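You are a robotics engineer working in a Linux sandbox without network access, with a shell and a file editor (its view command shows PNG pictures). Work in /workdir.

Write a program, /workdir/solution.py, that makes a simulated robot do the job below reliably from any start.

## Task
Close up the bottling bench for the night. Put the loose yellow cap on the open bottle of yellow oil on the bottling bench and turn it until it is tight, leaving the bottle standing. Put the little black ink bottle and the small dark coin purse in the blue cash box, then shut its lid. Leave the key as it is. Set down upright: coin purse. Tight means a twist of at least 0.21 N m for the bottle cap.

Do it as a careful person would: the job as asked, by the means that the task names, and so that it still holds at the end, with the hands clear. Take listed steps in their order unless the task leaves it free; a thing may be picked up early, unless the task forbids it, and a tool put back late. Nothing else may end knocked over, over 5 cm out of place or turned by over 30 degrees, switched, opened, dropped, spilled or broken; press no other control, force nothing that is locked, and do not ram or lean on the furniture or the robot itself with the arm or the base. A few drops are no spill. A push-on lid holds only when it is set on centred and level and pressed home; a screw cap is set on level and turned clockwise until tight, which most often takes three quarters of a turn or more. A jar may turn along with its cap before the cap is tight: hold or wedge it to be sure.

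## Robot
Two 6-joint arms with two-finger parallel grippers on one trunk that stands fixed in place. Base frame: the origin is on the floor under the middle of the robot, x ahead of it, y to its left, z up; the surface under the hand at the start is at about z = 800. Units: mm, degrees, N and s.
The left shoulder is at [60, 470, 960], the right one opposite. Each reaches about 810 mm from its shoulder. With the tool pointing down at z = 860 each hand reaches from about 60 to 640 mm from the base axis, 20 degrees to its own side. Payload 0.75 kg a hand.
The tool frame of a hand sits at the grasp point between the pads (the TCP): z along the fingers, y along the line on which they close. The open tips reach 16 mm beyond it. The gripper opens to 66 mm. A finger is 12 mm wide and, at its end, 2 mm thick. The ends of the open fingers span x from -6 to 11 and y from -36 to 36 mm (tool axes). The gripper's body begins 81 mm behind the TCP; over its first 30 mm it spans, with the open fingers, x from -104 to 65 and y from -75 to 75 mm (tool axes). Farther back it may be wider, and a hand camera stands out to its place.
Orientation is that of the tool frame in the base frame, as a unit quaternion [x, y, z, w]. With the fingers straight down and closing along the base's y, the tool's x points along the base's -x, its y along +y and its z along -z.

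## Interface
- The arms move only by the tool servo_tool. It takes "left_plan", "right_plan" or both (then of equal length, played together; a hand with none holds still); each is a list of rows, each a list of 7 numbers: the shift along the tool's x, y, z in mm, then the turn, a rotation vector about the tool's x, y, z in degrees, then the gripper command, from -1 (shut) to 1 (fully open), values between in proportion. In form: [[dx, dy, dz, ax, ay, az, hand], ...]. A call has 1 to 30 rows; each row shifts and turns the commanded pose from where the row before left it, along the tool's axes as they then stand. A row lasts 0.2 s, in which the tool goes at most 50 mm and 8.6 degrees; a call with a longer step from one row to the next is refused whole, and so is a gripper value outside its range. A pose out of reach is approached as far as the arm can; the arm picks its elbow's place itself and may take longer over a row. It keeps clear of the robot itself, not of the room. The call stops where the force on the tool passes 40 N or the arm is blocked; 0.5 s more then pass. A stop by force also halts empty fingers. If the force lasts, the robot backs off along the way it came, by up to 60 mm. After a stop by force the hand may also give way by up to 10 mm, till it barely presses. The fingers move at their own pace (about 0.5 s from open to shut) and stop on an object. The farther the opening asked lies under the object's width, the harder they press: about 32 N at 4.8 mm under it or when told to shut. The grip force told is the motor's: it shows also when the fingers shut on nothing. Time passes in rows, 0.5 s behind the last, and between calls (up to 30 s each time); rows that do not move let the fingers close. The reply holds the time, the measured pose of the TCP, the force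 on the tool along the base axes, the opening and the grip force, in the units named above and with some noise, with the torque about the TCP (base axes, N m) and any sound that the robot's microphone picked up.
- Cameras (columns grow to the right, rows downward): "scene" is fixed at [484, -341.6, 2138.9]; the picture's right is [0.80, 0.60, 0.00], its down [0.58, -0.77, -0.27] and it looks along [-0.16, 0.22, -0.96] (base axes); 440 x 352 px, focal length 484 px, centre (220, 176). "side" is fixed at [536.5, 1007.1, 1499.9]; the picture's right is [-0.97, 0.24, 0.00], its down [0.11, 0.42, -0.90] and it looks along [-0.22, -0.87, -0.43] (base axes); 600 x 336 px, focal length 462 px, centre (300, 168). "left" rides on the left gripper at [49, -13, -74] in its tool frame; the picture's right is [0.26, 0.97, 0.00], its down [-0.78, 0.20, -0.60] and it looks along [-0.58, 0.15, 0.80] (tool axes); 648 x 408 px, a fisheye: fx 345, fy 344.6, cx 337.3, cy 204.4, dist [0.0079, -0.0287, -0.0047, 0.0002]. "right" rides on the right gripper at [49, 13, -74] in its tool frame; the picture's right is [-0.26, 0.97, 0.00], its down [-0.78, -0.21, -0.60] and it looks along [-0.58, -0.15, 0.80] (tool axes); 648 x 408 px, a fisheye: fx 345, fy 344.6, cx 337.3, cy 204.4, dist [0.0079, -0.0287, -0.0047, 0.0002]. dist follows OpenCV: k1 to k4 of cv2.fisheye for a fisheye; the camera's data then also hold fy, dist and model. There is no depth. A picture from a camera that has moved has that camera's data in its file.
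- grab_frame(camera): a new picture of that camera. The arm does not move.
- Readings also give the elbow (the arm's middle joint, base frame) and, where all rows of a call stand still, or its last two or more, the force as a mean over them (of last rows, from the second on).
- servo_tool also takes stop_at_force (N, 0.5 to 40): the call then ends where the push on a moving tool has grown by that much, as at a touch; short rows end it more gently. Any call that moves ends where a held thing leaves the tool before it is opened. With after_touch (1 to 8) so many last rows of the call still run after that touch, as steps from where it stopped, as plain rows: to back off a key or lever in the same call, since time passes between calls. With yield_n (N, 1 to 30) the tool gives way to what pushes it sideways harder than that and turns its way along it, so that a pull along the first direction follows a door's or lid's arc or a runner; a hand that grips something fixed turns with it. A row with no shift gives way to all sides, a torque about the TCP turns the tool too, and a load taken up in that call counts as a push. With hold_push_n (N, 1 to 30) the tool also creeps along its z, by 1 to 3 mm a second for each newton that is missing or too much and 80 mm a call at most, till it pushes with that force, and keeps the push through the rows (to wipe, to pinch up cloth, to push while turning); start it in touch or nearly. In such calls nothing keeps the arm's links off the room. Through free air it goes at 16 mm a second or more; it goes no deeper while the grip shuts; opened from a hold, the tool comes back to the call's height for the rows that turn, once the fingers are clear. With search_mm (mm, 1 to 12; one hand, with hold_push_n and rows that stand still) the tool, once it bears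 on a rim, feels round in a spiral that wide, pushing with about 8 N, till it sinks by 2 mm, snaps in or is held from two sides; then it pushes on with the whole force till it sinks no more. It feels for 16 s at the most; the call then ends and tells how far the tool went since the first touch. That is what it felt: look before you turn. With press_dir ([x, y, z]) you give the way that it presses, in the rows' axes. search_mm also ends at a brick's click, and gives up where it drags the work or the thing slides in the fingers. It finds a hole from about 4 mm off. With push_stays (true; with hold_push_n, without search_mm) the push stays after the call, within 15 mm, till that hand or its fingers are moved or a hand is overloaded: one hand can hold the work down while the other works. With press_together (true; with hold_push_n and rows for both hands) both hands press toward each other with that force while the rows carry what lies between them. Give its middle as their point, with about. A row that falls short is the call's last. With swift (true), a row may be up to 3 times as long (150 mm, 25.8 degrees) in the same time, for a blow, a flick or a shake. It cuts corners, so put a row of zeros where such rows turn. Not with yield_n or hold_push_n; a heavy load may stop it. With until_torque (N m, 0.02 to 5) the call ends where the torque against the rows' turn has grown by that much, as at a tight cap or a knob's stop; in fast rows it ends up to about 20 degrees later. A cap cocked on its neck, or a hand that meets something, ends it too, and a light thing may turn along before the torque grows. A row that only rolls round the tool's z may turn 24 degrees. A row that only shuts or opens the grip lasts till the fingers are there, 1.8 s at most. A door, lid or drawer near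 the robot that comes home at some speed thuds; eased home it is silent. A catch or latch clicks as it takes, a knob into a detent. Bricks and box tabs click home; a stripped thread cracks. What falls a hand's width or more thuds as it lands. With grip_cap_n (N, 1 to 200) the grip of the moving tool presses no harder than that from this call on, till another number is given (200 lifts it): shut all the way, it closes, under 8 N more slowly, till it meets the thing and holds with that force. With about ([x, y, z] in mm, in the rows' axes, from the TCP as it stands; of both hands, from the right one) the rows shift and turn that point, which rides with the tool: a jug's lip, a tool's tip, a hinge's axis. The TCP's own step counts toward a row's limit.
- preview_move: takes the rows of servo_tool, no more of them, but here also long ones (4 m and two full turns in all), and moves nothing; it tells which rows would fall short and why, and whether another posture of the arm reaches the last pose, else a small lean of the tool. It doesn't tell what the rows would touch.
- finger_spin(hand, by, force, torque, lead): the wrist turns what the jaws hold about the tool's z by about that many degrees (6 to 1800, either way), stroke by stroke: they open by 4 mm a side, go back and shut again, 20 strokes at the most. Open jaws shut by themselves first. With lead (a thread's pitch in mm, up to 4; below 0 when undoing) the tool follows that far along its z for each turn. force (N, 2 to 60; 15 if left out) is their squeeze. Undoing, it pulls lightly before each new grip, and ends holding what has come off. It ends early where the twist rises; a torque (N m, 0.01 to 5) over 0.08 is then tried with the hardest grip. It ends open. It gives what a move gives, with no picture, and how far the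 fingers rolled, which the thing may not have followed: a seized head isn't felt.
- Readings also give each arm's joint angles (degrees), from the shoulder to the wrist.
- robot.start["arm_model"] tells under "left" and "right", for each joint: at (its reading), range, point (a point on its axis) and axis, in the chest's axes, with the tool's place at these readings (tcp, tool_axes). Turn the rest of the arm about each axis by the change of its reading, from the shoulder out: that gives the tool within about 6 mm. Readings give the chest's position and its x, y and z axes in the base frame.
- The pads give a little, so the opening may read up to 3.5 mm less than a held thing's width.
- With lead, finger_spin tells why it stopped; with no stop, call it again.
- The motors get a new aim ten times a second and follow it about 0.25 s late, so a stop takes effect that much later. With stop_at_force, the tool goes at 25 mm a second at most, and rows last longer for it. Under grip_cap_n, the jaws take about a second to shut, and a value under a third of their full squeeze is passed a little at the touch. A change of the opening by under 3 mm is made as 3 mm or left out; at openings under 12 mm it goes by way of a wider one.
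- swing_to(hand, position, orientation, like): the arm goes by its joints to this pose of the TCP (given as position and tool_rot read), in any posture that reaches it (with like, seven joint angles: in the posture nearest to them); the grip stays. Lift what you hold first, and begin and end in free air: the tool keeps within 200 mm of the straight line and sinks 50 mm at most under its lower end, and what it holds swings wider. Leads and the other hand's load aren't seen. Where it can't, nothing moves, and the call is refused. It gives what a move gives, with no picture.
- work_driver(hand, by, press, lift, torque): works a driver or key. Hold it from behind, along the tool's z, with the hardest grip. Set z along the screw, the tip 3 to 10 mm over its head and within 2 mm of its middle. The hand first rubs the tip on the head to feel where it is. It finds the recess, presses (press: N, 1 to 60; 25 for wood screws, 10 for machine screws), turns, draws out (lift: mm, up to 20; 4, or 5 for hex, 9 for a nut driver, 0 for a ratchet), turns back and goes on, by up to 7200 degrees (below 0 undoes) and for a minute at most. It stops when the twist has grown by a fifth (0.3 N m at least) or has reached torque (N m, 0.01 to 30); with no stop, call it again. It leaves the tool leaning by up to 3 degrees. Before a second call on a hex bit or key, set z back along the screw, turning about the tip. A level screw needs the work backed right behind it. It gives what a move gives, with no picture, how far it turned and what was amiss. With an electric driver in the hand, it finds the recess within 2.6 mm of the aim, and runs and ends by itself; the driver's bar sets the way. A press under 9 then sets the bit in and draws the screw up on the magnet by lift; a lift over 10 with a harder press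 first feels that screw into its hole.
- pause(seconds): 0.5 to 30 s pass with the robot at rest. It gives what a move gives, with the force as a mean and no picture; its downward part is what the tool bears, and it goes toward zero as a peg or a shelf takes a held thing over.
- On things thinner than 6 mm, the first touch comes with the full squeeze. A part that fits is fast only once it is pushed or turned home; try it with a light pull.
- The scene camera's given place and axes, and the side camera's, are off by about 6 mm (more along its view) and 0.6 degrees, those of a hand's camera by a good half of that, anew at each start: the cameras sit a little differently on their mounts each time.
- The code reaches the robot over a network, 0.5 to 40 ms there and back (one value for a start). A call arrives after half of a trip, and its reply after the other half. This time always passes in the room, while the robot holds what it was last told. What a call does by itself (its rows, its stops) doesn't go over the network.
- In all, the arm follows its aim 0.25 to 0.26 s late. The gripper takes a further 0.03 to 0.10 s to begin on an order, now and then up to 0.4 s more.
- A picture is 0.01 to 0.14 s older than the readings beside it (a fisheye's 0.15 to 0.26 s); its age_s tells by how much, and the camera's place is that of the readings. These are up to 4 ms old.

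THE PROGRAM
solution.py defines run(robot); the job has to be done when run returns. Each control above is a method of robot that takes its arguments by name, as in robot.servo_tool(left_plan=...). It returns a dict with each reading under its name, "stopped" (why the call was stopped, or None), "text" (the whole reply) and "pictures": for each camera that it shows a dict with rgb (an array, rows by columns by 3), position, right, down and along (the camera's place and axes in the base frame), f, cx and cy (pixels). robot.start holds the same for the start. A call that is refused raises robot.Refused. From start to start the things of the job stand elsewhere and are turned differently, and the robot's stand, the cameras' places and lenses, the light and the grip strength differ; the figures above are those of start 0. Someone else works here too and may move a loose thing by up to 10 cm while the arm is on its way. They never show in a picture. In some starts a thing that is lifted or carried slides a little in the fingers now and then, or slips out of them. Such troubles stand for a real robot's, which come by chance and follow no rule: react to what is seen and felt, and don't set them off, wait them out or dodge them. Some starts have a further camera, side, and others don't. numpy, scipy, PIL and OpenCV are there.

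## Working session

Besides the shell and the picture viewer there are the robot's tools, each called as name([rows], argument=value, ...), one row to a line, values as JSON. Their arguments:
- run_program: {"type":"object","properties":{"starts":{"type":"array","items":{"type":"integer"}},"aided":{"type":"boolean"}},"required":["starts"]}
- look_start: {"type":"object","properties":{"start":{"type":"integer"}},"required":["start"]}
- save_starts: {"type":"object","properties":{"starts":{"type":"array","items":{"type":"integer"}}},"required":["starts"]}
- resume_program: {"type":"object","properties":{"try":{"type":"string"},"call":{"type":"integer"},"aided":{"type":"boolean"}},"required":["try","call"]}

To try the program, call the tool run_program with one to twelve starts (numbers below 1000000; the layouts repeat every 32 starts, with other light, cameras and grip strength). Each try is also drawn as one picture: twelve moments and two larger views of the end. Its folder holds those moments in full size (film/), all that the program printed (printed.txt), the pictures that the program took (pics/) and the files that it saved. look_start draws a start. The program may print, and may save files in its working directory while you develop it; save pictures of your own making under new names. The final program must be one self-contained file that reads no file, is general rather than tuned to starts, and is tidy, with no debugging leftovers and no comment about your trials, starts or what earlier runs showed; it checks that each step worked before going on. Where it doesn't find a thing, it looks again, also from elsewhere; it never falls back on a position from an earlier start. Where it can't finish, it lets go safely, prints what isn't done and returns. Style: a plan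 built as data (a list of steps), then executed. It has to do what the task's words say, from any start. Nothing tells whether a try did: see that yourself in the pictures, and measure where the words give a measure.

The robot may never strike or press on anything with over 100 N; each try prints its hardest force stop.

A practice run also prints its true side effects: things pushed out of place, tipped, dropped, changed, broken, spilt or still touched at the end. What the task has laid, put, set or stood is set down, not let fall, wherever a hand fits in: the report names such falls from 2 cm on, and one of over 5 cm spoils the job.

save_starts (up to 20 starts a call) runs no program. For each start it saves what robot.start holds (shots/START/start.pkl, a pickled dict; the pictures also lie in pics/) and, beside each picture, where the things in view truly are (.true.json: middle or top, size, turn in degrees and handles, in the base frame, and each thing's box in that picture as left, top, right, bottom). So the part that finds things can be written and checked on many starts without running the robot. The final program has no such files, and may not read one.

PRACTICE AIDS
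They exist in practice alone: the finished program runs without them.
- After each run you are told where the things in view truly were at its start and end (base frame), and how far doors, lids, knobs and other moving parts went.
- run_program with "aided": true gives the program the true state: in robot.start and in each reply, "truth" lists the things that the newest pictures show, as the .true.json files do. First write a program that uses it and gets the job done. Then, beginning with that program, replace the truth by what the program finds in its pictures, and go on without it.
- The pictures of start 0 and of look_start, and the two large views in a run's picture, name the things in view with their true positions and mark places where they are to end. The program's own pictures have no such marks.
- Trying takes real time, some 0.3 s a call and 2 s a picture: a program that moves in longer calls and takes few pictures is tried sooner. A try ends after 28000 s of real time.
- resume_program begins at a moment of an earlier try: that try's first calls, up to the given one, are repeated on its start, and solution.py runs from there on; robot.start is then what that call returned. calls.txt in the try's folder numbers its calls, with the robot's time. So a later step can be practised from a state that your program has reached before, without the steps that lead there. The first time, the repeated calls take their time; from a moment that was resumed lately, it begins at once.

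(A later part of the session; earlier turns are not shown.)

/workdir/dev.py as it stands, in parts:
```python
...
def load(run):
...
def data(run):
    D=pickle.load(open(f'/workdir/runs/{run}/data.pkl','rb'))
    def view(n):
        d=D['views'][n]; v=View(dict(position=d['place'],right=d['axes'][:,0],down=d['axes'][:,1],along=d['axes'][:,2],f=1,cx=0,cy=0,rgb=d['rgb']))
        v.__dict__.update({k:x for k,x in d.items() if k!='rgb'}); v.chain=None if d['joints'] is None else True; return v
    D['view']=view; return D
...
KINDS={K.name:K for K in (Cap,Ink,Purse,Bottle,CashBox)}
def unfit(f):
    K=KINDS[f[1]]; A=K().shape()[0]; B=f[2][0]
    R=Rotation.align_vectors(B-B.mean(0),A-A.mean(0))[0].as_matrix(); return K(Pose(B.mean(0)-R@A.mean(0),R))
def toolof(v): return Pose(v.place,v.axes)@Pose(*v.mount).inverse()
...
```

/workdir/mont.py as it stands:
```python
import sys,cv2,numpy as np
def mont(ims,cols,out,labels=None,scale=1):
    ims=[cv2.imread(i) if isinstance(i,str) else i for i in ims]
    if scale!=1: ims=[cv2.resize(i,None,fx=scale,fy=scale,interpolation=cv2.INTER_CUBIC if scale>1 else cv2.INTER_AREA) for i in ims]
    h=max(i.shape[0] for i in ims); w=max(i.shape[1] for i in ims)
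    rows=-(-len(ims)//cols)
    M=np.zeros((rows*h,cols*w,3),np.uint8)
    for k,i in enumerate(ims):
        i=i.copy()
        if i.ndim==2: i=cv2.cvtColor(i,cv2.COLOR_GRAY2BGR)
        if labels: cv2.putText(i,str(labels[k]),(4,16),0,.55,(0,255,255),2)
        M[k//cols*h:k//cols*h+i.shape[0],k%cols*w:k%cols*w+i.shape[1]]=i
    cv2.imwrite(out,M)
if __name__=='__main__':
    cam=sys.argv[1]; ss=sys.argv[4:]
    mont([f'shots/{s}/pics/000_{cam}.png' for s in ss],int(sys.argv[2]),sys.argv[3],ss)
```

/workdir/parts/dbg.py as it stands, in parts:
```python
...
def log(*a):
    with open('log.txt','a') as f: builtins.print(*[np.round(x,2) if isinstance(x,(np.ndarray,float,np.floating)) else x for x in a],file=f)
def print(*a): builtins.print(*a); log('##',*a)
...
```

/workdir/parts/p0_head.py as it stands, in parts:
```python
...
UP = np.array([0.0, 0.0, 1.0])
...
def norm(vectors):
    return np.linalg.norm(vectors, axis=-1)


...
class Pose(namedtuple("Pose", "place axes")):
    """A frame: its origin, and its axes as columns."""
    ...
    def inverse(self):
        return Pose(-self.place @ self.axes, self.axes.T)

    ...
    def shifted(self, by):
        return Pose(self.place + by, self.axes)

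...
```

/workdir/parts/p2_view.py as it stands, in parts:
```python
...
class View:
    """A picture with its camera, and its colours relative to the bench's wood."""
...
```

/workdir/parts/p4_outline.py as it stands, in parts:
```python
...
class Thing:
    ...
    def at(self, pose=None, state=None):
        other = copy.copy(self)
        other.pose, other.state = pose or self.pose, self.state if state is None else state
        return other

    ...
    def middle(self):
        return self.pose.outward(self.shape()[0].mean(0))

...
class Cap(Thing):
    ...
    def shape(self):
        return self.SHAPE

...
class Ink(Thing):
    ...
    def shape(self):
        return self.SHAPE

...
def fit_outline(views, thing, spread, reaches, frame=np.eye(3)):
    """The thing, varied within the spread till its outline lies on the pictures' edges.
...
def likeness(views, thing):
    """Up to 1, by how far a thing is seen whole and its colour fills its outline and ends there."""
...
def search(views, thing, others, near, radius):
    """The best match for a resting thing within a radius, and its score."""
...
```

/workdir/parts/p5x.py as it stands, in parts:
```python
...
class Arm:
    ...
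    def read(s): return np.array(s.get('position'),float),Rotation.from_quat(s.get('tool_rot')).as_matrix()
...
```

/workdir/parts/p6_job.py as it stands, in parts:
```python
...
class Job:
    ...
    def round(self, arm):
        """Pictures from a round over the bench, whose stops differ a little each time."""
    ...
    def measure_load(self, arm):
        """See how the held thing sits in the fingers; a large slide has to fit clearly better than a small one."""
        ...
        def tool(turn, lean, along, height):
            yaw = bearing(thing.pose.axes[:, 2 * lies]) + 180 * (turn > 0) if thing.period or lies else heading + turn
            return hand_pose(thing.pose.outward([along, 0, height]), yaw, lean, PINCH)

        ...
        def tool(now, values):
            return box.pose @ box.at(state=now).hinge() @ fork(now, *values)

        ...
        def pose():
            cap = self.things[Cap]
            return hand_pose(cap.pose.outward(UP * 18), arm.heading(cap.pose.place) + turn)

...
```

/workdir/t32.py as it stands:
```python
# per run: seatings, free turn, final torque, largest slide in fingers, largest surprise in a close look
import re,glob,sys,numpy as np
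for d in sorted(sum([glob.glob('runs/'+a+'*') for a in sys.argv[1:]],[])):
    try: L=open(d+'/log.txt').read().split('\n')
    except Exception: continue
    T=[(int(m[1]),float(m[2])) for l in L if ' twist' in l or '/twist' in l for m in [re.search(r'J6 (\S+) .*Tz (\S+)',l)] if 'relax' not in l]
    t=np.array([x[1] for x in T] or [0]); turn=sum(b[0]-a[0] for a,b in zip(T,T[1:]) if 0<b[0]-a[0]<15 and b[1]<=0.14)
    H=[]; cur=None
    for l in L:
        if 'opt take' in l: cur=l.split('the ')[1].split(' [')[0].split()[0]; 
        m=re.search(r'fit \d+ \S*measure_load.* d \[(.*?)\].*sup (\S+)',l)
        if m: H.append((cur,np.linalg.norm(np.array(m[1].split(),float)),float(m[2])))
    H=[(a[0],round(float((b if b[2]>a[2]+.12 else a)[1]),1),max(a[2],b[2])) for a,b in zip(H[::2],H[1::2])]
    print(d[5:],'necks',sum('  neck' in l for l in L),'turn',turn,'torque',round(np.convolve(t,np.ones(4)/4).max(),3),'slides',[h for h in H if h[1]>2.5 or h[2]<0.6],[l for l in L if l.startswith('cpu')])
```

View /workdir/v/a.png

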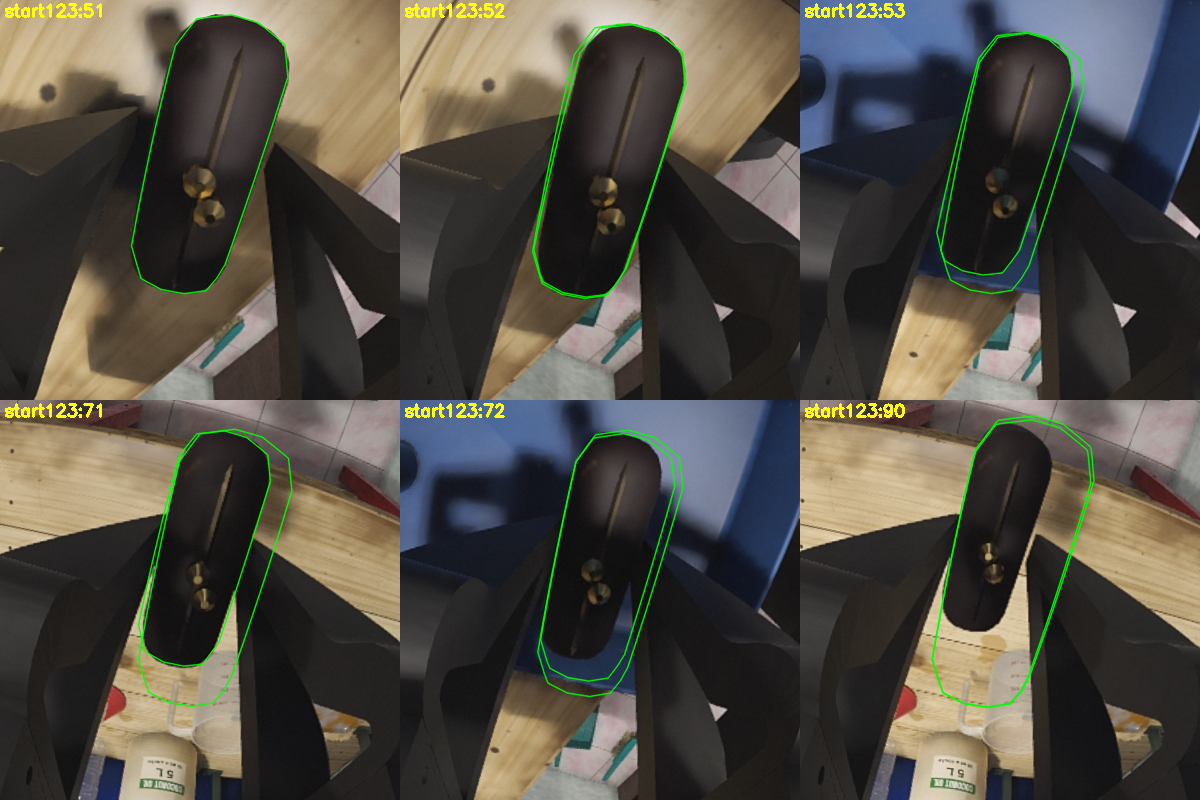

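```bash
cd /workdir && cat dev.py; python3 t32.py 026 027 028 029 03 | cut -c1-220; grep -h "measure_load" runs/033_start123/log.txt | head -14 | cut -c1-150; grep -B1 "lower/relax" runs/033_start123/log.txt | cut -c1-100
```

```text
import os,pickle,time,sys,glob
os.environ.setdefault('OMP_NUM_THREADS','1'); os.environ.setdefault('OPENBLAS_NUM_THREADS','1')
for _p in sorted(glob.glob('/workdir/parts/p[0-9]_*.py')): exec(compile(open(_p).read(),_p,'exec'))
from mont import mont
np.set_printoptions(suppress=True,linewidth=200,precision=2)
def mkview(l,chains):
    v=View(l['pic']); v.tag=l['tag']; v.truth=l.get('truth')
    if l['cam'] in chains:
        s=l['cam']; r=l['r']; c=chains[s]; p=np.array(r[s+'_position'],float); R=Rotation.from_quat(r[s+'_tool_rot']).as_matrix()
        v.ride_on(c,Pose(p,R),r[s+'_grip_width'])
    return v
def tr(T,n):
    x=[t for t in T if t['name']==n and 'centre' in t and not(n=='bottle cap' and t['centre'][1]>300)]; return x[0] if x else None
def load(run):
    D=pickle.load(open(run+'/data.pkl','rb')); chains={s:Chain(D['start'],s) for s in('right','left')}
    V=[mkview(l,chains) for l in D['log']]; T=sum([l['truth'] or [] for l in D['log']],[])
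    if not os.path.exists(run+'/cal2.pkl'):
        M=BenchMap(V[0],list(chains.values()))
        for c in chains.values():
            W=[v for v in V if v.chain is c and v.tag=='cal']; t=time.process_time()
            if W: ok=M.calibrate(W); print(run,ok,M.agreement(M.links),c.error[:11],round(time.process_time()-t,1))
        pickle.dump(([(v.place,v.axes) for v in V],[c.error for c in chains.values()]),open(run+'/cal2.pkl','wb'))
    P,E=pickle.load(open(run+'/cal2.pkl','rb'))
    for c,e in zip(chains.values(),E): c.error=e
    for v,p in zip(V,P):
        if v.chain: v.follow_hand()
        v.place,v.axes=p
    return T,V,chains
RUNS=sorted(glob.glob('/workdir/runs/014_*'),key=lambda s:int(s.split('start')[1]))
def draw(v,things,scale=1,mask=None):
    im=np.uint8(v.rgb[...,::-1]).copy()
    if mask: im[colour_mask(v,mask)&(v.free>0)]//=2; im[...,2][colour_mask(v,mask)&(v.free>0)]+=120
    im=cv2.resize(im,None,fx=scale,fy=scale,interpolation=cv2.INTER_CUBIC)
    for t in things:
        for p in t.parts(): cv2.polylines(im,[np.int32(((v.polygon(p)+.5)*scale-.5)*16)],True,(0,255,0),1,cv2.LINE_AA,4)
    return im
def truthing(T,K): t=tr(T,K.name); return K(standing(*t['centre'][:2],yaw=t['yaw']))
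class _Un(pickle.Unpickler):
    def persistent_load(self,n): return None if n=='robot' else globals()[n]
def state(run,n):
    j=_Un(open(f'/workdir/runs/{run}/state{n}.pkl','rb')).load()
    for v in j.map.views: v.texture,v.covered=[np.float32(x) if x.dtype!=np.uint8 else np.float32(cv2.imdecode(x,0))/127-1 for x in(v.texture,v.covered)]
    return j
def data(run):
    D=pickle.load(open(f'/workdir/runs/{run}/data.pkl','rb'))
    def view(n):
        d=D['views'][n]; v=View(dict(position=d['place'],right=d['axes'][:,0],down=d['axes'][:,1],along=d['axes'][:,2],f=1,cx=0,cy=0,rgb=d['rgb']))
        v.__dict__.update({k:x for k,x in d.items() if k!='rgb'}); v.chain=None if d['joints'] is None else True; return v
    D['view']=view; return D
def crop(v,parts,size=240,scale=2,col=(0,255,0),centre=None):
    im=cv2.resize(np.uint8(v.rgb[...,::-1]),None,fx=scale,fy=scale,interpolation=cv2.INTER_CUBIC)
    for p in parts: cv2.polylines(im,[np.int32(((v.polygon(p)+.5)*scale-.5)*16)],True,col,1,cv2.LINE_AA,4)
    if not size: return im
    c=np.int32(np.clip(v.project(np.vstack(parts).mean(0) if centre is None else centre),size//2,np.array(v.rgb.shape[1::-1])-size//2)*scale); h=int(size*scale)//2
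    return im[c[1]-h:c[1]+h,c[0]-h:c[0]+h]
KINDS={K.name:K for K in (Cap,Ink,Purse,Bottle,CashBox)}
def unfit(f):
    K=KINDS[f[1]]; A=K().shape()[0]; B=f[2][0]
    R=Rotation.align_vectors(B-B.mean(0),A-A.mean(0))[0].as_matrix(); return K(Pose(B.mean(0)-R@A.mean(0),R))
def toolof(v): return Pose(v.place,v.axes)@Pose(*v.mount).inverse()
def survey(r):
    D=data(r); j=state(r,min(int(os.path.basename(p)[5:-4]) for p in glob.glob(f'/workdir/runs/{r}/state*.pkl'))); V=[]
    for w in j.map.views[:17]:
        v=D['view'](w.n); v.chain=w.chain
        if v.chain: v.mount=w.mount; v.follow_hand()
        v.place,v.axes=w.place,w.axes; V.append(v)
    return V,j
026_start70 necks 1 turn 348 torque 0.332 slides [] ['cpu 228.42']
026_start71 necks 1 turn 341 torque 0.332 slides [('coin', 4.6, 0.86)] ['cpu 166.98']
026_start93 necks 1 turn 342 torque 0.305 slides [] ['cpu 135.98']
026_start94 necks 1 turn 358 torque 0.335 slides [('coin', 5.7, 0.92), ('coin', 7.3, 0.81)] ['cpu 169.61']
027_start66 necks 2 turn 349 torque 0.335 slides [('bottle', 2.7, 0.99)] ['cpu 138.44']
027_start67 necks 1 turn 338 torque 0.328 slides [('coin', 3.0, 0.64)] ['cpu 127.94']
027_start73 necks 1 turn 340 torque 0.32 slides [] ['cpu 133.93']
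027_start74 necks 1 turn 328 torque 0.328 slides [('ink', 2.8, 0.83)] ['cpu 137.16']
028_start75 necks 1 turn 331 torque 0.328 slides [('ink', 3.7, 0.74), ('coin', 3.7, 0.59)] ['cpu 126.67']
028_start76 necks 1 turn 339 torque 0.298 slides [] ['cpu 163.3']
028_start77 necks 1 turn 328 torque 0.328 slides [] ['cpu 122.6']
028_start78 necks 1 turn 339 torque 0.322 slides [] ['cpu 126.98']
029_start79 necks 1 turn 339 torque 0.32 slides [] ['cpu 99.9']
029_start81 necks 1 turn 350 torque 0.318 slides [('ink', 2.6, 1.0), ('coin', 9.2, 0.65)] ['cpu 105.28']
029_start82 necks 1 turn 340 torque 0.312 slides [] ['cpu 92.62']
029_start83 necks 1 turn 331 torque 0.318 slides [('ink', 3.5, 0.95)] ['cpu 106.84']
030_start84 necks 1 turn 348 torque 0.33 slides [] ['cpu 140.47']
030_start85 necks 1 turn 340 torque 0.335 slides [('ink', 3.6, 0.84), ('ink', 4.8, 1.0)] ['cpu 140.85']
030_start86 necks 1 turn 322 torque 0.34 slides [('ink', 0.7, 0.56)] ['cpu 134.93']
030_start87 necks 1 turn 333 torque 0.338 slides [('coin', 3.3, 0.71)] ['cpu 112.77']
031_start88 necks 1 turn 348 torque 0.33 slides [] ['cpu 214.45']
031_start89 necks 1 turn 329 torque 0.312 slides [] ['cpu 197.59']
031_start90 necks 2 turn 339 torque 0.328 slides [('coin', 2.5, 0.57)] ['cpu 148.63']
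031_start91 necks 1 turn 360 torque 0.322 slides [('ink', 3.2, 0.7)] ['cpu 195.18']
032_start101 necks 1 turn 338 torque 0.32 slides [('coin', 0.6, 0.54)] ['cpu 173.87']
032_start92 necks 1 turn 339 torque 0.325 slides [] ['cpu 162.85']
032_start95 necks 1 turn 339 torque 0.322 slides [('ink', 2.9, 1.0)] ['cpu 181.96']
032_start96 necks 1 turn 340 torque 0.345 slides [] ['cpu 144.69']
033_start123 necks 1 turn 349 torque 0.312 slides [('coin', 4.7, 0.52), ('coin', 2.5, 0.54), ('coin', 3.9, 0.37), ('coin', 2.9, 0.52)] ['cpu 176.78']
033_start124 necks 1 turn 336 torque 0.362 slides [('coin', 3.2, 0.66)] ['cpu 143.89']
033_start125 necks 1 turn 340 torque 0.328 slides [('ink', 2.6, 1.0)] ['cpu 161.18']
033_start133 necks 1 turn 350 torque 0.298 slides [] ['cpu 160.68']
  fit 28 carry/measure_load bottle cap [ 463.4 -245.1 1072. ] d [0.2 0.1 0.5] yaw -2 tilt 3.3 state 0.0 sup 0.99
  fit 28 carry/measure_load bottle cap [ 463.5 -245.2 1072.1] d [0.2 0.2 0.7] yaw -2 tilt 1.7 state 0.0 sup 0.99
  fit 29 carry/measure_load bottle cap [ 470.1 -218.1 1061.9] d [ 0.3  0.7 -0.4] yaw -119 tilt 19.1 state 0.0 sup 1.0
  fit 29 carry/measure_load bottle cap [ 470.  -218.1 1062. ] d [ 0.3  0.6 -0.4] yaw -119 tilt 18.6 state 0.0 sup 1.0
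  fit 30 seat_cap/measure_load bottle cap [ 474.1 -220.7 1016.4] d [-0.5 -0.5 -0.3] yaw -120 tilt 1.1 state 0.0 sup 0.96
  fit 30 seat_cap/measure_load bottle cap [ 474.  -220.8 1016.6] d [-0.4 -0.6 -0.2] yaw -120 tilt 0.1 state 0.0 sup 0.96
  fit 47 carry/measure_load ink bottle [500.5 228.3 845.4] d [-0.5  0.9  1.5] yaw 0 tilt 0.3 state 0.0 sup 0.69
  fit 47 carry/measure_load ink bottle [500.5 228.4 845.9] d [-0.6  1.   1.9] yaw 0 tilt 0.7 state 0.0 sup 0.68
  fit 48 carry/measure_load ink bottle [457.8  81.5 847.3] d [-0.1 -0.1 -0.6] yaw 155 tilt 0.5 state 0.0 sup 0.8
  fit 48 carry/measure_load ink bottle [458.5  80.5 851.6] d [ 0.5 -1.   3.6] yaw 155 tilt 1.0 state 0.0 sup 0.58
  fit 52 carry/measure_load coin purse [364.  218.9 845.1] d [-0.1  0.7 -0.3] yaw 113 tilt 0.4 state 0.0 sup 0.7
  fit 52 carry/measure_load coin purse [362.6 221.2 843.7] d [-0.9  1.2 -1.8] yaw 112 tilt 4.2 state 0.0 sup 0.55
  fit 53 carry/measure_load coin purse [359.1  53.3 845.2] d [-1.9  1.1 -4.1] yaw 105 tilt 0.6 state 0.0 sup 0.4
  fit 53 carry/measure_load coin purse [360.4  54.5 837.4] d [ -0.5   1.4 -11.9] yaw 103 tilt 2.2 state 0.0 sup 0.52
77 r set_down/lower [ 468.4 -220.9 1021.3] lag [ 4  2 11] J6 -8 F [13 10 20] Tz -0.01 w 25.3 
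78 r lower/relax [ 467.3 -219.6 1021.3] lag [-1  1 -4] J6 -8 F [-3 -2  2] Tz 0.02 w 25.3 
--
165 r seat_cap/lower [ 470.4 -218.6 1034.2] lag [ 3 -2 13] J6 -130 F [ 0  0 16] Tz 0.03 w 29.9 
166 r lower/relax [ 471.  -219.7 1034.9] lag [ 1 -1 -4] J6 -130 F [-10  -8  -4] Tz 0.04 w 29.9 
--
333 r set_down/lower [ 523.4 -237.6 1029.8] lag [ 4  3 15] J6 -164 F [15  8 22] Tz -0.03 w 29.7 
334 r lower/relax [ 522.1 -236.9 1030.3] lag [-1  1 -5] J6 -163 F [-18 -10 -10] Tz 0.0 w 29.7 
--
404 l set_down/lower [457.3  85.1 833.2] lag [ 3 -3 10] J6 140 F [ 14 -13  12] Tz 0.0 w 25.5 
405 l lower/relax [457.6  84.  835.4] lag [-1  0 -5] J6 140 F [-9  8 -2] Tz 0.02 w 25.5 
--
456 l set_down/lower [357.4  55.6 854.8] lag [ 1 -1 11] J6 147 F [-9 10  8] Tz -0.04 w 22.2 
457 l lower/relax [357.7  56.2 855.3] lag [-1  2 -5] J6 147 F [-7  9 -4] Tz 0.06 w 22.2 
--
516 l set_down/lower [357.5  57.5 860.9] lag [ 6 -9 18] J6 150 F [ 1 -3 10] Tz 0.06 w 22.2 
517 l lower/relax [357.5  57.7 861. ] lag [-1  1 -5] J6 150 F [-1  2 -1] Tz -0.04 w 22.2 
```

```bash
cd /workdir && cat > t35.py <<'E'
# collect measure_load cases: view, prior (from pick), slide as felt at touch-down
from dev import *
import re
out=[]
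for d in sorted(glob.glob('runs/02[6-9]_*')+glob.glob('runs/03*')):
    L=open(d+'/log.txt').read().split('\n'); D=data(d[5:]); z0=None; cases=[]; fi=-1; first=None
    for l in L:
        if l.startswith('  fit'): fi+=1
        m=re.search(r'pick/grip \[(.*?)\].* w (\S+)',l)
        if m and float(m[2])<35: z0=float(m[1].split()[2]); cases=[]; first=None
        m=re.search(r'fit (\d+) (\S*)measure_load.* d \[(.*?)\]',l)
        if m and not(cases and cases[-1]['n']==int(m[1])):
            f=D['fits'][fi]; assert f[0]==int(m[1]); v=D['view'](f[0]); t=unfit(f); t=t.at(t.pose.shifted(-np.array(m[3].split(),float))); tool=toolof(v)
            for k in('texture','covered'): setattr(v,k,None)
            if first is None: first=tool.inverse()@t.pose
            cases.append(dict(run=d[5:],n=f[0],name=t.name,prior=tuple(t.pose),first=tuple(tool@first),tool=tuple(tool),view={k:(np.uint8(x) if k=='rgb' else x) for k,x in v.__dict__.items() if k not in('red','blue','bright','cold')},felt=None)); out.append(cases[-1])
        m=re.search(r'lower/relax \[(.*?)\]',l)
        if m and cases and cases[-1]['name']!='bottle cap':
            cases[-1]['felt']=float(m[1].split()[2])-z0-4; print(d[5:],cases[-1]['name'][:4],round(cases[-1]['felt'],1),end=' | ')
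    print()
pickle.dump(out,open('loads.pkl','wb')); print(len(out))
E
python3 t35.py
```

```text
026_start70 ink  -1.3 | 026_start70 coin 0.0 | 
026_start71 ink  8.3 | 026_start71 coin 14.8 | 
026_start93 ink  0.4 | 026_start93 coin 0.0 | 
026_start94 coin -4.5 | 026_start94 ink  1.2 | 026_start94 coin 7.1 | 
027_start66 ink  -0.3 | 027_start66 coin 0.1 | 
027_start67 ink  2.8 | 027_start67 coin 2.7 | 
027_start73 ink  1.3 | 027_start73 coin 1.0 | 
027_start74 ink  -1.6 | 027_start74 coin 2.5 | 
028_start75 ink  2.2 | 028_start75 coin 5.3 | 
028_start76 ink  0.8 | 028_start76 coin 0.9 | 
028_start77 ink  -1.0 | 028_start77 coin -0.7 | 
028_start78 ink  -0.1 | 028_start78 coin 0.2 | 
029_start79 ink  0.3 | 029_start79 coin -0.9 | 
029_start81 ink  0.0 | 029_start81 coin 10.1 | 
029_start82 ink  1.5 | 029_start82 coin 0.2 | 
029_start83 ink  2.9 | 029_start83 coin 1.6 | 
030_start84 ink  0.1 | 030_start84 coin 0.1 | 
030_start85 ink  0.8 | 030_start85 coin 0.9 | 
030_start86 ink  -0.1 | 030_start86 coin -0.4 | 
030_start87 ink  -0.2 | 030_start87 coin 0.4 | 
031_start88 ink  0.6 | 031_start88 coin 1.8 | 
031_start89 ink  1.5 | 031_start89 coin 1.6 | 
031_start90 ink  -1.2 | 031_start90 coin 0.1 | 
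031_start91 ink  2.0 | 031_start91 coin 3.6 | 
032_start101 ink  1.1 | 032_start101 coin 1.2 | 
032_start92 ink  1.1 | 032_start92 coin 0.5 | 
032_start95 ink  -1.5 | 032_start95 coin -0.6 | 
032_start96 ink  0.9 | 032_start96 coin -0.3 | 
033_start123 ink  1.9 | 033_start123 coin 11.5 | 033_start123 coin 17.2 | 
033_start124 ink  5.1 | 033_start124 coin 2.2 | 
033_start125 ink  0.6 | 033_start125 coin 4.1 | 
033_start133 ink  1.5 | 033_start133 coin 2.4 | 
235
```

```bash
cd /workdir && cat > t36.py <<'E'
from dev import *
from multiprocessing import Pool
C=pickle.load(open('loads.pkl','rb'))
def mk(d):
    v=View(dict(position=d['place'],right=d['axes'][:,0],down=d['axes'][:,1],along=d['axes'][:,2],f=1,cx=0,cy=0,rgb=d['rgb']))
    v.__dict__.update({k:x for k,x in d.items() if k!='rgb'}); return v
def one(c):
    v=mk(c['view']); t=KINDS[c['name']](Pose(*c['first'])); tool=Pose(*c['tool']); R=[]
    for s in (0,4,8,12,16,20,24):
        f,sup=fit_outline([v],t.at(t.pose.shifted(-UP*s)),[3,1,3,0.5,1,0.5,0],(3,2,1.5,1),tool.axes)
        R.append(((t.middle()-f.middle())[2],sup,likeness([v],f)))
    return np.array(R)
if __name__=='__main__':
    C=[c for c in C if c['felt'] is not None]
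    with Pool(4) as P: RR=P.map(one,C)
    pickle.dump(RR,open('rr.pkl','wb'))
    for c,R in zip(C,RR):
        a=R[R[:,1].argmax()]; b=R[(R[:,1]*R[:,2]).argmax()]; e=R[R[:,2].argmax()]
        print(c['run'],c['n'],c['name'][:4],'felt %.1f'%c['felt'],'| first %.1f %.2f %.2f'%tuple(R[0]),'| sup %.1f %.2f'%(a[0],a[1]),'| both %.1f'%b[0],'| like %.1f %.2f'%(e[0],e[2]), '<<<' if abs(b[0]-c['felt'])>3.5 else '')
E
nproc; python3 t36.py
```

```text
2
026_start70 32 ink  felt -1.3 | first -1.8 1.00 0.52 | sup -1.8 1.00 | both -1.6 | like -1.6 0.52 
026_start70 73 coin felt 0.0 | first 1.6 0.69 0.73 | sup 1.6 0.69 | both 1.6 | like 1.6 0.73 
026_start71 89 ink  felt 8.3 | first -1.4 0.89 0.38 | sup -1.1 0.92 | both -1.1 | like -1.4 0.38 <<<
026_start71 111 coin felt 14.8 | first 5.9 0.85 0.76 | sup 5.9 0.86 | both 5.9 | like 6.3 0.76 <<<
026_start93 67 ink  felt 0.4 | first 2.1 0.61 0.49 | sup 5.5 0.67 | both 5.5 | like 5.5 0.50 <<<
026_start93 72 coin felt 0.0 | first 1.0 0.84 0.76 | sup 1.0 0.85 | both 1.0 | like 1.0 0.76 
026_start94 32 coin felt -4.5 | first 0.2 0.90 0.64 | sup 0.2 0.90 | both 0.2 | like 0.2 0.64 <<<
026_start94 40 ink  felt 1.2 | first -1.8 0.74 0.40 | sup -1.8 0.74 | both -1.8 | like -1.8 0.40 
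026_start94 45 coin felt 7.1 | first 6.3 0.60 0.56 | sup 7.2 0.84 | both 7.2 | like 7.2 0.59 
027_start66 39 ink  felt -0.3 | first -2.5 0.92 0.49 | sup -2.5 0.92 | both -2.0 | like -1.7 0.49 
027_start66 44 coin felt 0.1 | first 3.1 0.68 0.62 | sup 3.1 0.68 | both 3.1 | like 3.1 0.62 
027_start67 35 ink  felt 2.8 | first -2.1 0.84 0.46 | sup -2.1 0.84 | both -2.1 | like -2.1 0.46 <<<
027_start67 40 coin felt 2.7 | first 0.4 0.79 0.69 | sup 0.5 0.79 | both 2.8 | like 2.8 0.73 
027_start73 35 ink  felt 1.3 | first -1.2 0.92 0.38 | sup -1.2 0.92 | both -1.2 | like -1.2 0.38 
027_start73 40 coin felt 1.0 | first 0.7 0.80 0.74 | sup 0.7 0.80 | both 0.7 | like 1.0 0.76 
027_start74 32 ink  felt -1.6 | first -1.9 0.88 0.24 | sup -1.7 0.88 | both -1.7 | like 0.6 0.26 
027_start74 37 coin felt 2.5 | first -0.4 0.94 0.60 | sup -0.4 0.94 | both -0.4 | like -0.4 0.60 
028_start75 32 ink  felt 2.2 | first 2.0 0.74 0.40 | sup 2.0 0.74 | both 2.0 | like 2.7 0.40 
028_start75 37 coin felt 5.3 | first 4.0 0.73 0.75 | sup 4.0 0.73 | both 4.0 | like 4.1 0.75 
028_start76 35 ink  felt 0.8 | first -0.6 0.92 0.45 | sup -0.6 0.92 | both -0.6 | like 0.3 0.45 
028_start76 40 coin felt 0.9 | first 0.4 0.87 0.67 | sup 0.4 0.87 | both 0.4 | like 0.4 0.67 
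028_start77 32 ink  felt -1.0 | first -1.2 0.81 0.39 | sup -1.2 0.81 | both -1.2 | like -1.2 0.39 
028_start77 37 coin felt -0.7 | first 0.3 0.80 0.76 | sup 0.3 0.80 | both 0.3 | like 0.3 0.76 
028_start78 32 ink  felt -0.1 | first 0.5 0.67 0.37 | sup 1.0 0.70 | both 1.0 | like 1.6 0.38 
028_start78 37 coin felt 0.2 | first 1.2 0.67 0.74 | sup 1.2 0.67 | both 1.2 | like 1.2 0.74 
029_start79 32 ink  felt 0.3 | first -0.9 0.66 0.37 | sup -0.7 0.69 | both -0.7 | like -0.7 0.37 
029_start79 37 coin felt -0.9 | first 1.9 0.64 0.77 | sup 2.3 0.66 | both 2.3 | like 2.1 0.77 
029_start81 32 ink  felt 0.0 | first -2.3 1.00 0.21 | sup -2.3 1.00 | both -2.3 | like -2.3 0.21 
029_start81 37 coin felt 10.1 | first 9.3 0.70 0.78 | sup 9.3 0.70 | both 9.3 | like 9.3 0.78 
029_start82 32 ink  felt 1.5 | first -0.3 0.65 0.34 | sup 0.2 0.66 | both 0.2 | like 0.2 0.34 
029_start82 37 coin felt 0.2 | first 0.3 0.78 0.69 | sup 0.4 0.80 | both 0.4 | like 0.4 0.69 
029_start83 35 ink  felt 2.9 | first 2.0 0.93 0.24 | sup 2.0 0.93 | both 2.0 | like 2.0 0.24 
029_start83 40 coin felt 1.6 | first 0.8 0.86 0.79 | sup 0.9 0.87 | both 0.9 | like 1.0 0.79 
030_start84 51 ink  felt 0.1 | first -0.6 0.82 0.49 | sup -0.6 0.82 | both -0.6 | like -0.6 0.49 
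030_start84 56 coin felt 0.1 | first 3.5 0.65 0.74 | sup 3.5 0.65 | both 3.5 | like 3.5 0.74 
030_start85 35 ink  felt 0.8 | first -1.8 1.00 0.51 | sup -1.8 1.00 | both -1.8 | like 2.7 0.53 
030_start85 40 coin felt 0.9 | first 1.4 0.84 0.78 | sup 1.5 0.84 | both 1.5 | like 1.5 0.78 
030_start86 35 ink  felt -0.1 | first -2.5 0.77 0.31 | sup -2.5 0.77 | both -1.4 | like -1.4 0.33 
030_start86 40 coin felt -0.4 | first 1.1 0.77 0.79 | sup 1.2 0.77 | both 1.2 | like 1.1 0.79 
030_start87 32 ink  felt -0.2 | first -2.0 0.98 0.34 | sup -1.7 0.98 | both -1.7 | like -1.7 0.34 
030_start87 37 coin felt 0.4 | first 1.1 0.61 0.60 | sup 1.2 0.62 | both 1.2 | like 1.2 0.60 
031_start88 35 ink  felt 0.6 | first -0.3 0.91 0.43 | sup -0.2 0.91 | both -0.2 | like 0.5 0.43 
031_start88 40 coin felt 1.8 | first 3.9 0.68 0.78 | sup 4.0 0.68 | both 4.0 | like 3.9 0.78 
031_start89 35 ink  felt 1.5 | first -1.2 0.67 0.36 | sup -0.7 0.68 | both -0.7 | like -0.7 0.37 
031_start89 40 coin felt 1.6 | first 1.3 0.68 0.67 | sup 1.4 0.69 | both 1.4 | like 1.4 0.67 
031_start90 36 ink  felt -1.2 | first -1.4 0.91 0.26 | sup -1.1 0.96 | both -1.1 | like -1.1 0.27 
031_start90 41 coin felt 0.1 | first 3.0 0.58 0.50 | sup 3.0 0.58 | both 3.0 | like 3.0 0.50 
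031_start91 90 ink  felt 2.0 | first -0.9 0.91 0.37 | sup -0.9 0.91 | both -0.9 | like -0.7 0.37 
031_start91 95 coin felt 3.6 | first 0.7 0.63 0.73 | sup 0.7 0.63 | both 0.7 | like 1.5 0.74 
032_start101 48 ink  felt 1.1 | first -1.2 0.77 0.33 | sup 0.3 0.78 | both 0.3 | like 0.3 0.35 
032_start101 53 coin felt 1.2 | first 0.7 0.59 0.67 | sup 4.9 0.64 | both 0.7 | like 0.7 0.67 
032_start92 48 ink  felt 1.1 | first -0.7 0.61 0.27 | sup -0.7 0.61 | both -0.3 | like -0.3 0.28 
032_start92 53 coin felt 0.5 | first 1.5 0.69 0.63 | sup 1.8 0.72 | both 1.8 | like 2.4 0.63 
032_start95 35 ink  felt -1.5 | first -2.0 0.81 0.41 | sup -2.0 0.81 | both -1.7 | like -1.3 0.42 
032_start95 40 coin felt -0.6 | first 0.7 0.63 0.79 | sup 0.8 0.64 | both 0.8 | like 1.2 0.79 
032_start96 32 ink  felt 0.9 | first 0.4 0.64 0.38 | sup 1.0 0.64 | both 1.0 | like 1.0 0.39 
032_start96 37 coin felt -0.3 | first -0.2 0.95 0.63 | sup 0.1 0.96 | both 0.1 | like -0.2 0.63 
033_start123 48 ink  felt 1.9 | first -0.7 0.80 0.35 | sup -0.4 0.80 | both -0.4 | like -0.3 0.35 
033_start123 53 coin felt 11.5 | first 8.2 0.47 0.62 | sup 15.5 0.67 | both 15.5 | like 13.1 0.74 <<<
033_start123 72 coin felt 17.2 | first 4.7 0.33 0.49 | sup 19.9 0.70 | both 19.9 | like 20.6 0.75 
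033_start124 48 ink  felt 5.1 | first -1.5 0.62 0.30 | sup -1.4 0.62 | both -1.4 | like -1.5 0.30 <<<
033_start124 53 coin felt 2.2 | first 0.8 0.59 0.68 | sup 4.0 0.70 | both 4.0 | like 0.8 0.68 
033_start125 48 ink  felt 0.6 | first -2.5 1.00 0.54 | sup -2.5 1.00 | both -2.1 | like -2.1 0.54 
033_start125 53 coin felt 4.1 | first 0.7 0.84 0.75 | sup 0.8 0.84 | both 0.7 | like 0.7 0.75 
033_start133 48 ink  felt 1.5 | first 0.0 0.89 0.29 | sup 0.3 0.92 | both 0.3 | like 0.3 0.29 
033_start133 53 coin felt 2.4 | first 1.5 0.66 0.72 | sup 6.8 0.68 | both 1.5 | like 1.7 0.72 
```

```bash
cd /workdir && awk '/STEP stow ink/{f=1} /STEP shut/{f=0} f' runs/026_start71/log.txt | grep -E "pick/grip|set_down|relax|let_go/grip|##|held|fit" | cut -c1-165 | head -70;  awk '/STEP stow ink/{f=1} /STEP stow coin/{f=0} f' runs/033_start124/log.txt | grep -E "pick/grip|set_down/lower|relax|let_go/grip|##|held|fit" | cut -c1-165
```

```text
512 l pick/grip [ 258.9  497.5 1155.4] lag [12 -3 -5] J6 -6 F [10  1  9] Tz -0.01 w 41.0 
  fit 86 confirm/refine ink bottle [499.4 230.4 800. ] d [-0.1 -0.8  0. ] yaw 0 tilt 0.0 state 0.0 sup 0.95
  fit 87 confirm/refine ink bottle [501. 232. 800.] d [1.5 0.7 0. ] yaw 0 tilt 0.0 state 0.0 sup 0.92
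527 l pick/grip [501.9 230.4 833.1] lag [ 3 -9  0] J6 44 F [-10   5   3] Tz 0.07 w 25.8 ink[501 229 824 -90 0]
  fit 88 carry/measure_load ink bottle [500.4 230.3 846.7] d [-0.4  0.3  1.3] yaw 0 tilt 0.4 state 0.0 sup 0.87
  fit 88 carry/measure_load ink bottle [500.4 230.3 846.7] d [-0.4  0.3  1.3] yaw 0 tilt 0.4 state 0.0 sup 0.87
  held [ 5.95  0.33 17.85] [-14.14  -0.54 -55.53]
  fit 89 carry/measure_load ink bottle [467.8   6.3 847.2] d [ 0.2 -0.2  0.1] yaw -25 tilt 1.0 state 0.0 sup 0.89
  fit 89 carry/measure_load ink bottle [467.8   6.3 847.2] d [ 0.2 -0.2  0.1] yaw -25 tilt 1.0 state 0.0 sup 0.89
  held [ 5.67  0.27 17.85] [-13.97  -0.39 -55.57]
539 l set_down/glide [469.3   6.7 873.5] lag [ 5 -6 -4] J6 31 F [  9 -11   4] Tz 0.05 w 25.8 ink[468 5 866 -115 2]
540 l set_down/glide [466.8  10.5 854.8] lag [  4  -4 -23] J6 32 F [ 20 -26  -3] Tz 0.03 w 25.8 ink[466 9 847 -115 2]
541 l set_down/glide [465.9  10.4 857.7] lag [  3  -4 -26] J6 32 F [ 22 -28  -3] Tz 0.04 w 25.8 ink[465 9 850 -115 1]
542 l set_down/glide [466.4  11.9 854.2] lag [  3  -3 -25] J6 32 F [ 22 -27  -3] Tz 0.04 w 25.6 ink[465 11 846 -120 1]
543 l set_down/glide [465.8  12.6 850. ] lag [  3  -3 -23] J6 32 F [ 21 -25  -3] Tz 0.02 w 25.4 ink[464 12 842 -120 1]
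544 l set_down/lower [466.1  12.  849.1] lag [  4  -4 -21] J6 33 F [ 19 -24  -3] Tz 0.0 w 25.4 ink[465 11 841 -120 1]
545 l set_down/lower [466.   14.3 843.8] lag [  4  -2 -23] J6 33 F [ 21 -24  -2] Tz 0.02 w 25.4 ink[464 13 836 -120 0]
546 l set_down/lower [464.5  13.1 846.7] lag [  3  -1 -20] J6 32 F [-4  7 -7] Tz -0.03 w 25.4 ink[463 12 839 -120 1]
547 l set_down/lower [465.6  11.7 847.2] lag [  3  -2 -13] J6 32 F [-4  5 -3] Tz 0.07 w 25.4 ink[464 11 839 -120 0]
548 l set_down/lower [467.1  10.2 850.5] lag [ 4 -5 -3] J6 32 F [-16  20  -1] Tz -0.05 w 25.4 ink[466 9 843 -120 1]
549 l set_down/lower [466.7   9.8 848.1] lag [ 5 -8  5] J6 32 F [ 1 -2  5] Tz 0.06 w 25.4 ink[465 9 840 -120 1]
550 l set_down/lower [465.1  12.  839. ] lag [ 5 -9  4] J6 33 F [ 3 -4  5] Tz 0.03 w 25.4 ink[464 11 831 -120 1]
551 l set_down/lower [465.2  13.5 836.2] lag [ 4 -8  3] J6 33 F [ 4 -6  4] Tz 0.07 w 25.4 ink[463 12 828 -120 1]
552 l set_down/lower [465.7  13.9 835.8] lag [ 4 -6  2] J6 33 F [ 2 -2  4] Tz 0.03 w 25.4 ink[464 13 828 -120 0]
553 l set_down/lower [465.8  13.7 835.7] lag [ 4 -5  2] J6 33 F [-11  13   2] Tz -0.03 w 25.4 ink[464 12 828 -120 0]
554 l set_down/lower [466.4  11.5 835.8] lag [ 4 -6  5] J6 33 F [-11  12   6] Tz 0.02 w 25.4 ink[465 10 828 -120 1]
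555 l set_down/lower [466.7  11.1 835.8] lag [ 5 -7  9] J6 33 F [-18  21   4] Tz -0.02 w 25.4 
556 l set_down/lower [467.9   9.6 835.6] lag [  8 -11  14] J6 32 F [ 10 -14  12] Tz 0.08 w 25.4 ink[466 8 828 -121 0]
557 l lower/relax [472.4   0.7 845.4] lag [ 3 -7  1] J6 32 F [-21  24   0] Tz -0.01 w 25.4 ink[471 -1 838 -121 1]
558 l let_go/grip [471.9   1.9 845.4] lag [ 3 -6  1] J6 31 F [-11  14  -2] Tz -0.04 w 40.6 ink[470 -1 828 -120 0]
  fit 90 confirm/refine ink bottle [466.6   5.5 804. ] d [ 1.7 -7.5  0. ] yaw -25 tilt 0.0 state 0.0 sup 0.23
## Trying to stow the ink: the ink bottle is not seen where it should be.
570 r recover/relax [ 248.8 -507.5 1158.6] lag [-2 -3  0] J6 -16 F [3 2 4] Tz -0.06 w 66.0 
571 l recover/relax [476.4  -4.  899.6] lag [ 4 -5  1] J6 30 F [-22  25  -3] Tz -0.01 w 40.6 
611 l pick/grip [ 255.2  499.8 1157. ] lag [ 8 -1 -4] J6 -7 F [10  2 10] Tz -0.01 w 39.5 
  fit 108 confirm/refine coin purse [365.8 261.6 800. ] d [-0.  -0.5  0. ] yaw 135 tilt 0.0 state 0.0 sup 0.89
  fit 109 confirm/refine coin purse [367.2 263.1 800. ] d [1.4 1.  0. ] yaw 135 tilt 0.0 state 0.0 sup 0.76
631 l pick/grip [369.7 261.9 840.1] lag [ 4 -6  1] J6 -9 F [-1  2  3] Tz 0.06 w 22.6 coin purse[368 263 833 -45 0]
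  fit 110 carry/measure_load coin purse [368.3 264.7 844.3] d [ 0.5  0.1 -1.3] yaw 135 tilt 1.1 state 0.0 sup 0.83
  fit 110 carry/measure_load coin purse [368.3 264.7 844.3] d [ 0.5  0.1 -1.3] yaw 135 tilt 1.0 state 0.0 sup 0.83
  held [ 2.4   0.38 13.13] [ -0.83  -1.08 -57.28]
  fit 111 carry/measure_load coin purse [411.6  22.1 841.5] d [ 0.3  0.4 -4.6] yaw -121 tilt 1.6 state 0.0 sup 0.86
  fit 111 carry/measure_load coin purse [411.6  22.2 841.4] d [ 0.3  0.3 -4.6] yaw -121 tilt 1.5 state 0.0 sup 0.85
  held [ 1.94  0.31 17.73] [ -1.54  -1.57 -57.26]
643 l set_down/glide [409.   28.  869.9] lag [  6  -3 -22] J6 113 F [ 20 -26  -2] Tz -0.02 w 22.6 coin purse[408 26 859 59 1]
644 l set_down/glide [409.3  27.  875. ] lag [  6  -3 -22] J6 112 F [ 21 -27  -2] Tz 0.04 w 22.6 coin purse[409 24 863 58 2]
645 l set_down/glide [406.9  27.2 868.9] lag [  5  -4 -21] J6 113 F [ 18 -23  -2] Tz -0.02 w 22.6 coin purse[406 25 857 58 2]
646 l set_down/glide [405.7  29.2 862.6] lag [  5  -4 -21] J6 113 F [ 20 -24  -3] Tz 0.02 w 22.6 coin purse[405 26 851 58 2]
647 l set_down/lower [405.4  29.3 861.5] lag [  4  -4 -20] J6 113 F [ 12 -16  -5] Tz 0.0 w 22.6 coin purse[405 27 850 58 2]
648 l set_down/lower [405.2  29.  861.5] lag [  3  -4 -16] J6 113 F [ 2 -4 -4] Tz 0.0 w 22.6 coin purse[405 26 850 58 2]
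649 l set_down/lower [407.4  28.6 859.9] lag [  4  -5 -14] J6 113 F [ 15 -21  -1] Tz 0.01 w 22.6 coin purse[407 26 849 58 2]
650 l set_down/lower [406.5  29.4 858.8] lag [ 5 -5 -9] J6 113 F [ 13 -16   0] Tz -0.04 w 22.6 coin purse[406 27 847 58 2]
651 l set_down/lower [405.8  29.6 855.1] lag [ 5 -5 -6] J6 113 F [  9 -12   1] Tz 0.01 w 22.6 coin purse[405 27 843 58 2]
652 l set_down/lower [405.7  29.8 857.8] lag [ 5 -5 -1] J6 113 F [-13  18  -1] Tz -0.01 w 22.6 coin purse[405 27 846 58 2]
653 l set_down/lower [406.3  28.9 856.5] lag [ 5 -5  4] J6 113 F [-13  17   1] Tz -0.02 w 22.6 coin purse[406 26 845 58 2]
654 l set_down/lower [406.   28.8 850.3] lag [ 5 -6  4] J6 113 F [-9 12  3] Tz 0.03 w 22.6 coin purse[405 26 839 58 2]
655 l set_down/lower [406.1  28.6 849.7] lag [ 5 -7  3] J6 113 F [-1  0  3] Tz 0.06 w 22.6 coin purse[405 26 838 58 2]
656 l set_down/lower [406.4  28.2 848.9] lag [ 6 -8  4] J6 113 F [ 10 -14   8] Tz -0.01 w 22.6 coin purse[406 25 837 58 2]
657 l set_down/lower [406.5  28.7 848.5] lag [ 6 -9  7] J6 113 F [ 4 -4  6] Tz -0.15 w 22.6 coin purse[406 26 837 58 2]
658 l set_down/lower [406.6  28.6 848.4] lag [ 6 -9 10] J6 113 F [ 12 -14  12] Tz -0.08 w 22.6 
659 l lower/relax [411.4  22.  858.9] lag [ 4 -5  3] J6 113 F [-16  21  -1] Tz -0.02 w 22.6 coin purse[411 19 847 58 2]
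660 l let_go/grip [411.2  22.7 858.9] lag [ 4 -4  3] J6 113 F [ 3 -3  1] Tz 0.04 w 39.6 coin purse[408 19 836 62 0]
  fit 112 confirm/refine coin purse [408.4  19.8 804. ] d [ 2.8 -8.3  0. ] yaw -117 tilt 0.0 state 0.0 sup 0.89
344 l pick/grip [ 248.3  510.4 1159.1] lag [ 3  3 -3] J6 -11 F [0 0 2] Tz 0.03 w 41.0 
  fit 45 confirm/refine ink bottle [498.9 281.3 800. ] d [-0.  -0.4  0. ] yaw 0 tilt 0.0 state 0.0 sup 0.87
  fit 46 confirm/refine ink bottle [498.8 281.  800. ] d [-0.2 -0.6  0. ] yaw 0 tilt 0.0 state 0.0 sup 0.86
359 l pick/grip [500.3 283.7 828.4] lag [ 3 -2  2] J6 87 F [ 4 -2  6] Tz -0.04 w 25.6 
  fit 47 carry/measure_load ink bottle [498.3 280.2 846.2] d [-0.5 -1.2  1.2] yaw 0 tilt 0.2 state 0.0 sup 0.8
  fit 47 carry/measure_load ink bottle [498.3 280.2 846.2] d [-0.5 -1.2  1.2] yaw 0 tilt 0.3 state 0.0 sup 0.8
  held [ 4.44 -0.04 14.15] [ -0.51  -0.27 -57.3 ]
  fit 48 carry/measure_load ink bottle [379.2   3.4 846.5] d [ 0.  -0.2  0.7] yaw 117 tilt 0.2 state 0.0 sup 0.61
  fit 48 carry/measure_load ink bottle [379.2   3.4 846.4] d [-0.  -0.2  0.5] yaw 117 tilt 0.1 state 0.0 sup 0.61
  held [ 4.44  0.14 13.49] [ -0.62  -0.17 -57.3 ]
378 l set_down/lower [372.3   2.9 840. ] lag [3 1 0] J6 -124 F [-12  19   0] Tz 0.04 w 25.6 
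379 l set_down/lower [373.    2.8 840.3] lag [ 3  0 -1] J6 -124 F [-16  22   0] Tz 0.04 w 25.6 
380 l set_down/lower [373.    2.5 840.3] lag [2 0 0] J6 -124 F [ 0 -1  5] Tz -0.05 w 25.6 
381 l set_down/lower [372.8   2.5 838.5] lag [ 2 -1  0] J6 -124 F [ 3 -8  4] Tz -0.02 w 25.6 
382 l set_down/lower [371.7   3.5 834. ] lag [ 1 -1 -2] J6 -124 F [ 11 -16   7] Tz -0.02 w 25.6 
383 l set_down/lower [372.9   3.4 835. ] lag [ 0  0 -2] J6 -125 F [-16  20   0] Tz 0.04 w 25.6 
384 l set_down/lower [373.    3.5 835. ] lag [0 0 0] J6 -125 F [-9 11  2] Tz 0.0 w 25.6 
385 l set_down/lower [375.3   3.7 833.9] lag [2 0 3] J6 -124 F [-16  22   2] Tz 0.01 w 25.6 
386 l set_down/lower [376.5   2.  833.6] lag [ 6 -1  7] J6 -124 F [ 13 -17  13] Tz -0.1 w 25.6 
387 l lower/relax [378.3   1.5 837.5] lag [ 1  1 -4] J6 -124 F [-15  20   0] Tz 0.06 w 25.6 
388 l let_go/grip [378.4   1.5 837.7] lag [ 1  1 -4] J6 -124 F [-3  2  2] Tz 0.0 w 40.7 
  fit 49 confirm/refine ink bottle [378.7  -3.  804. ] d [ 1.4 -6.3  0. ] yaw 117 tilt 0.0 state 0.0 sup 0.49
```

```bash
cd /workdir && cat > t37.py <<'E'
from t36 import *
def one(c):
    v=mk(c['view']); t=KINDS[c['name']](Pose(*c['prior'])); tool=Pose(*c['tool'])
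    def fit(s,pivot,reaches):
        f,sup=fit_outline([v],t.at(t.pose.shifted(-UP*s)),[4,0.7,4,0.5,pivot,0.5,0],reaches,tool.axes)
        return (*(f.middle()-t.middle()),sup,likeness([v],f))
    near=fit(0,.5,(2,1.5,1)); far=fit(0,t.pivoting,(8,5,3,1.5,1))
    H=np.ptp(np.vstack(t.shape())[:,2])
    return np.array([near,far]+[fit(s*H,t.pivoting,(3,2,1.5,1)) for s in (0.1,0.2,0.3,0.4,0.5)])
if __name__=='__main__':
    with Pool(2) as P: RR=P.map(one,C)
    pickle.dump(RR,open('rr.pkl','wb'))
    for c,R in zip(C,RR):
        old=R[int(R[1,3]>R[0,3]+.12)]; S=R[:,3]*R[:,4]; S[0]*=1.2; new=R[S.argmax()]
        if norm(old[:3]-new[:3])>1 or norm(new[:3])>4 or new[3]<0.55 or R[0,4]<0.15: print(c['run'],c['n'],c['name'][:4],c['felt'] and round(c['felt'],1),'near',R[0],'old',old,'new',new)
E
python3 t37.py
```

```text
026_start71 111 coin 14.8 near [ 0.26  0.38 -4.54  0.84  0.76] old [ 0.26  0.38 -4.54  0.84  0.76] new [ 0.26  0.38 -4.54  0.84  0.76]
026_start94 31 coin None near [5.6  0.46 0.05 0.9  0.57] old [5.6  0.46 0.05 0.9  0.57] new [5.6  0.46 0.05 0.9  0.57]
026_start94 45 coin 7.1 near [-0.78  0.47 -2.91  0.55  0.53] old [-3.13  1.94 -6.14  0.79  0.58] new [-3.07  2.05 -6.05  0.83  0.58]
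027_start66 38 ink  None near [-1.02 -0.11  1.51  0.81  0.02] old [-1.02 -0.11  1.51  0.81  0.02] new [ -1.96   1.04 -11.7    0.42   0.1 ]
028_start77 22 bott None near [-0.49 -0.41  0.12  1.    0.06] old [-0.49 -0.41  0.12  1.    0.06] new [-0.49 -0.41  0.12  1.    0.06]
029_start79 31 ink  None near [-0.87  0.46  1.48  0.71  0.14] old [-0.87  0.46  1.48  0.71  0.14] new [-0.87  0.46  1.48  0.71  0.14]
029_start81 37 coin 10.1 near [-1.25  0.04 -6.03  0.54  0.73] old [-1.25  0.04 -6.03  0.54  0.73] new [-0.89  0.45 -6.73  0.66  0.75]
030_start85 34 ink  None near [ 0.22  1.88 -1.7   0.84  0.41] old [-0.45  1.15  2.2   0.97  0.4 ] new [ 0.22  1.88 -1.7   0.84  0.41]
030_start86 34 ink  None near [-0.09 -0.29  0.56  0.57  0.31] old [-0.09 -0.29  0.56  0.57  0.31] new [ 1.33 -2.41  9.8   0.52  0.42]
031_start90 35 ink  None near [ 1.14 -0.32  0.87  0.65  0.14] old [ 1.14 -0.32  0.87  0.65  0.14] new [ 1.14 -0.32  0.87  0.65  0.14]
033_start123 53 coin 11.5 near [-1.9   1.22 -4.04  0.45  0.54] old [-1.9   1.22 -4.04  0.45  0.54] new [ -0.75   1.52 -13.02   0.66   0.72]
033_start123 71 coin None near [0.75 1.87 1.4  0.54 0.58] old [0.75 1.87 1.4  0.54 0.58] new [  4.59   0.36 -15.12   0.68   0.66]
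033_start123 72 coin 17.2 near [-0.22 -0.13 -4.52  0.33  0.48] old [-0.22 -0.13 -4.52  0.33  0.48] new [  1.09   0.05 -22.74   0.58   0.75]
033_start123 90 coin None near [-2.01  0.19  2.12  0.47  0.41] old [-2.01  0.19  2.12  0.47  0.41] new [ -1.18  -1.17 -25.61   0.44   0.6 ]
```

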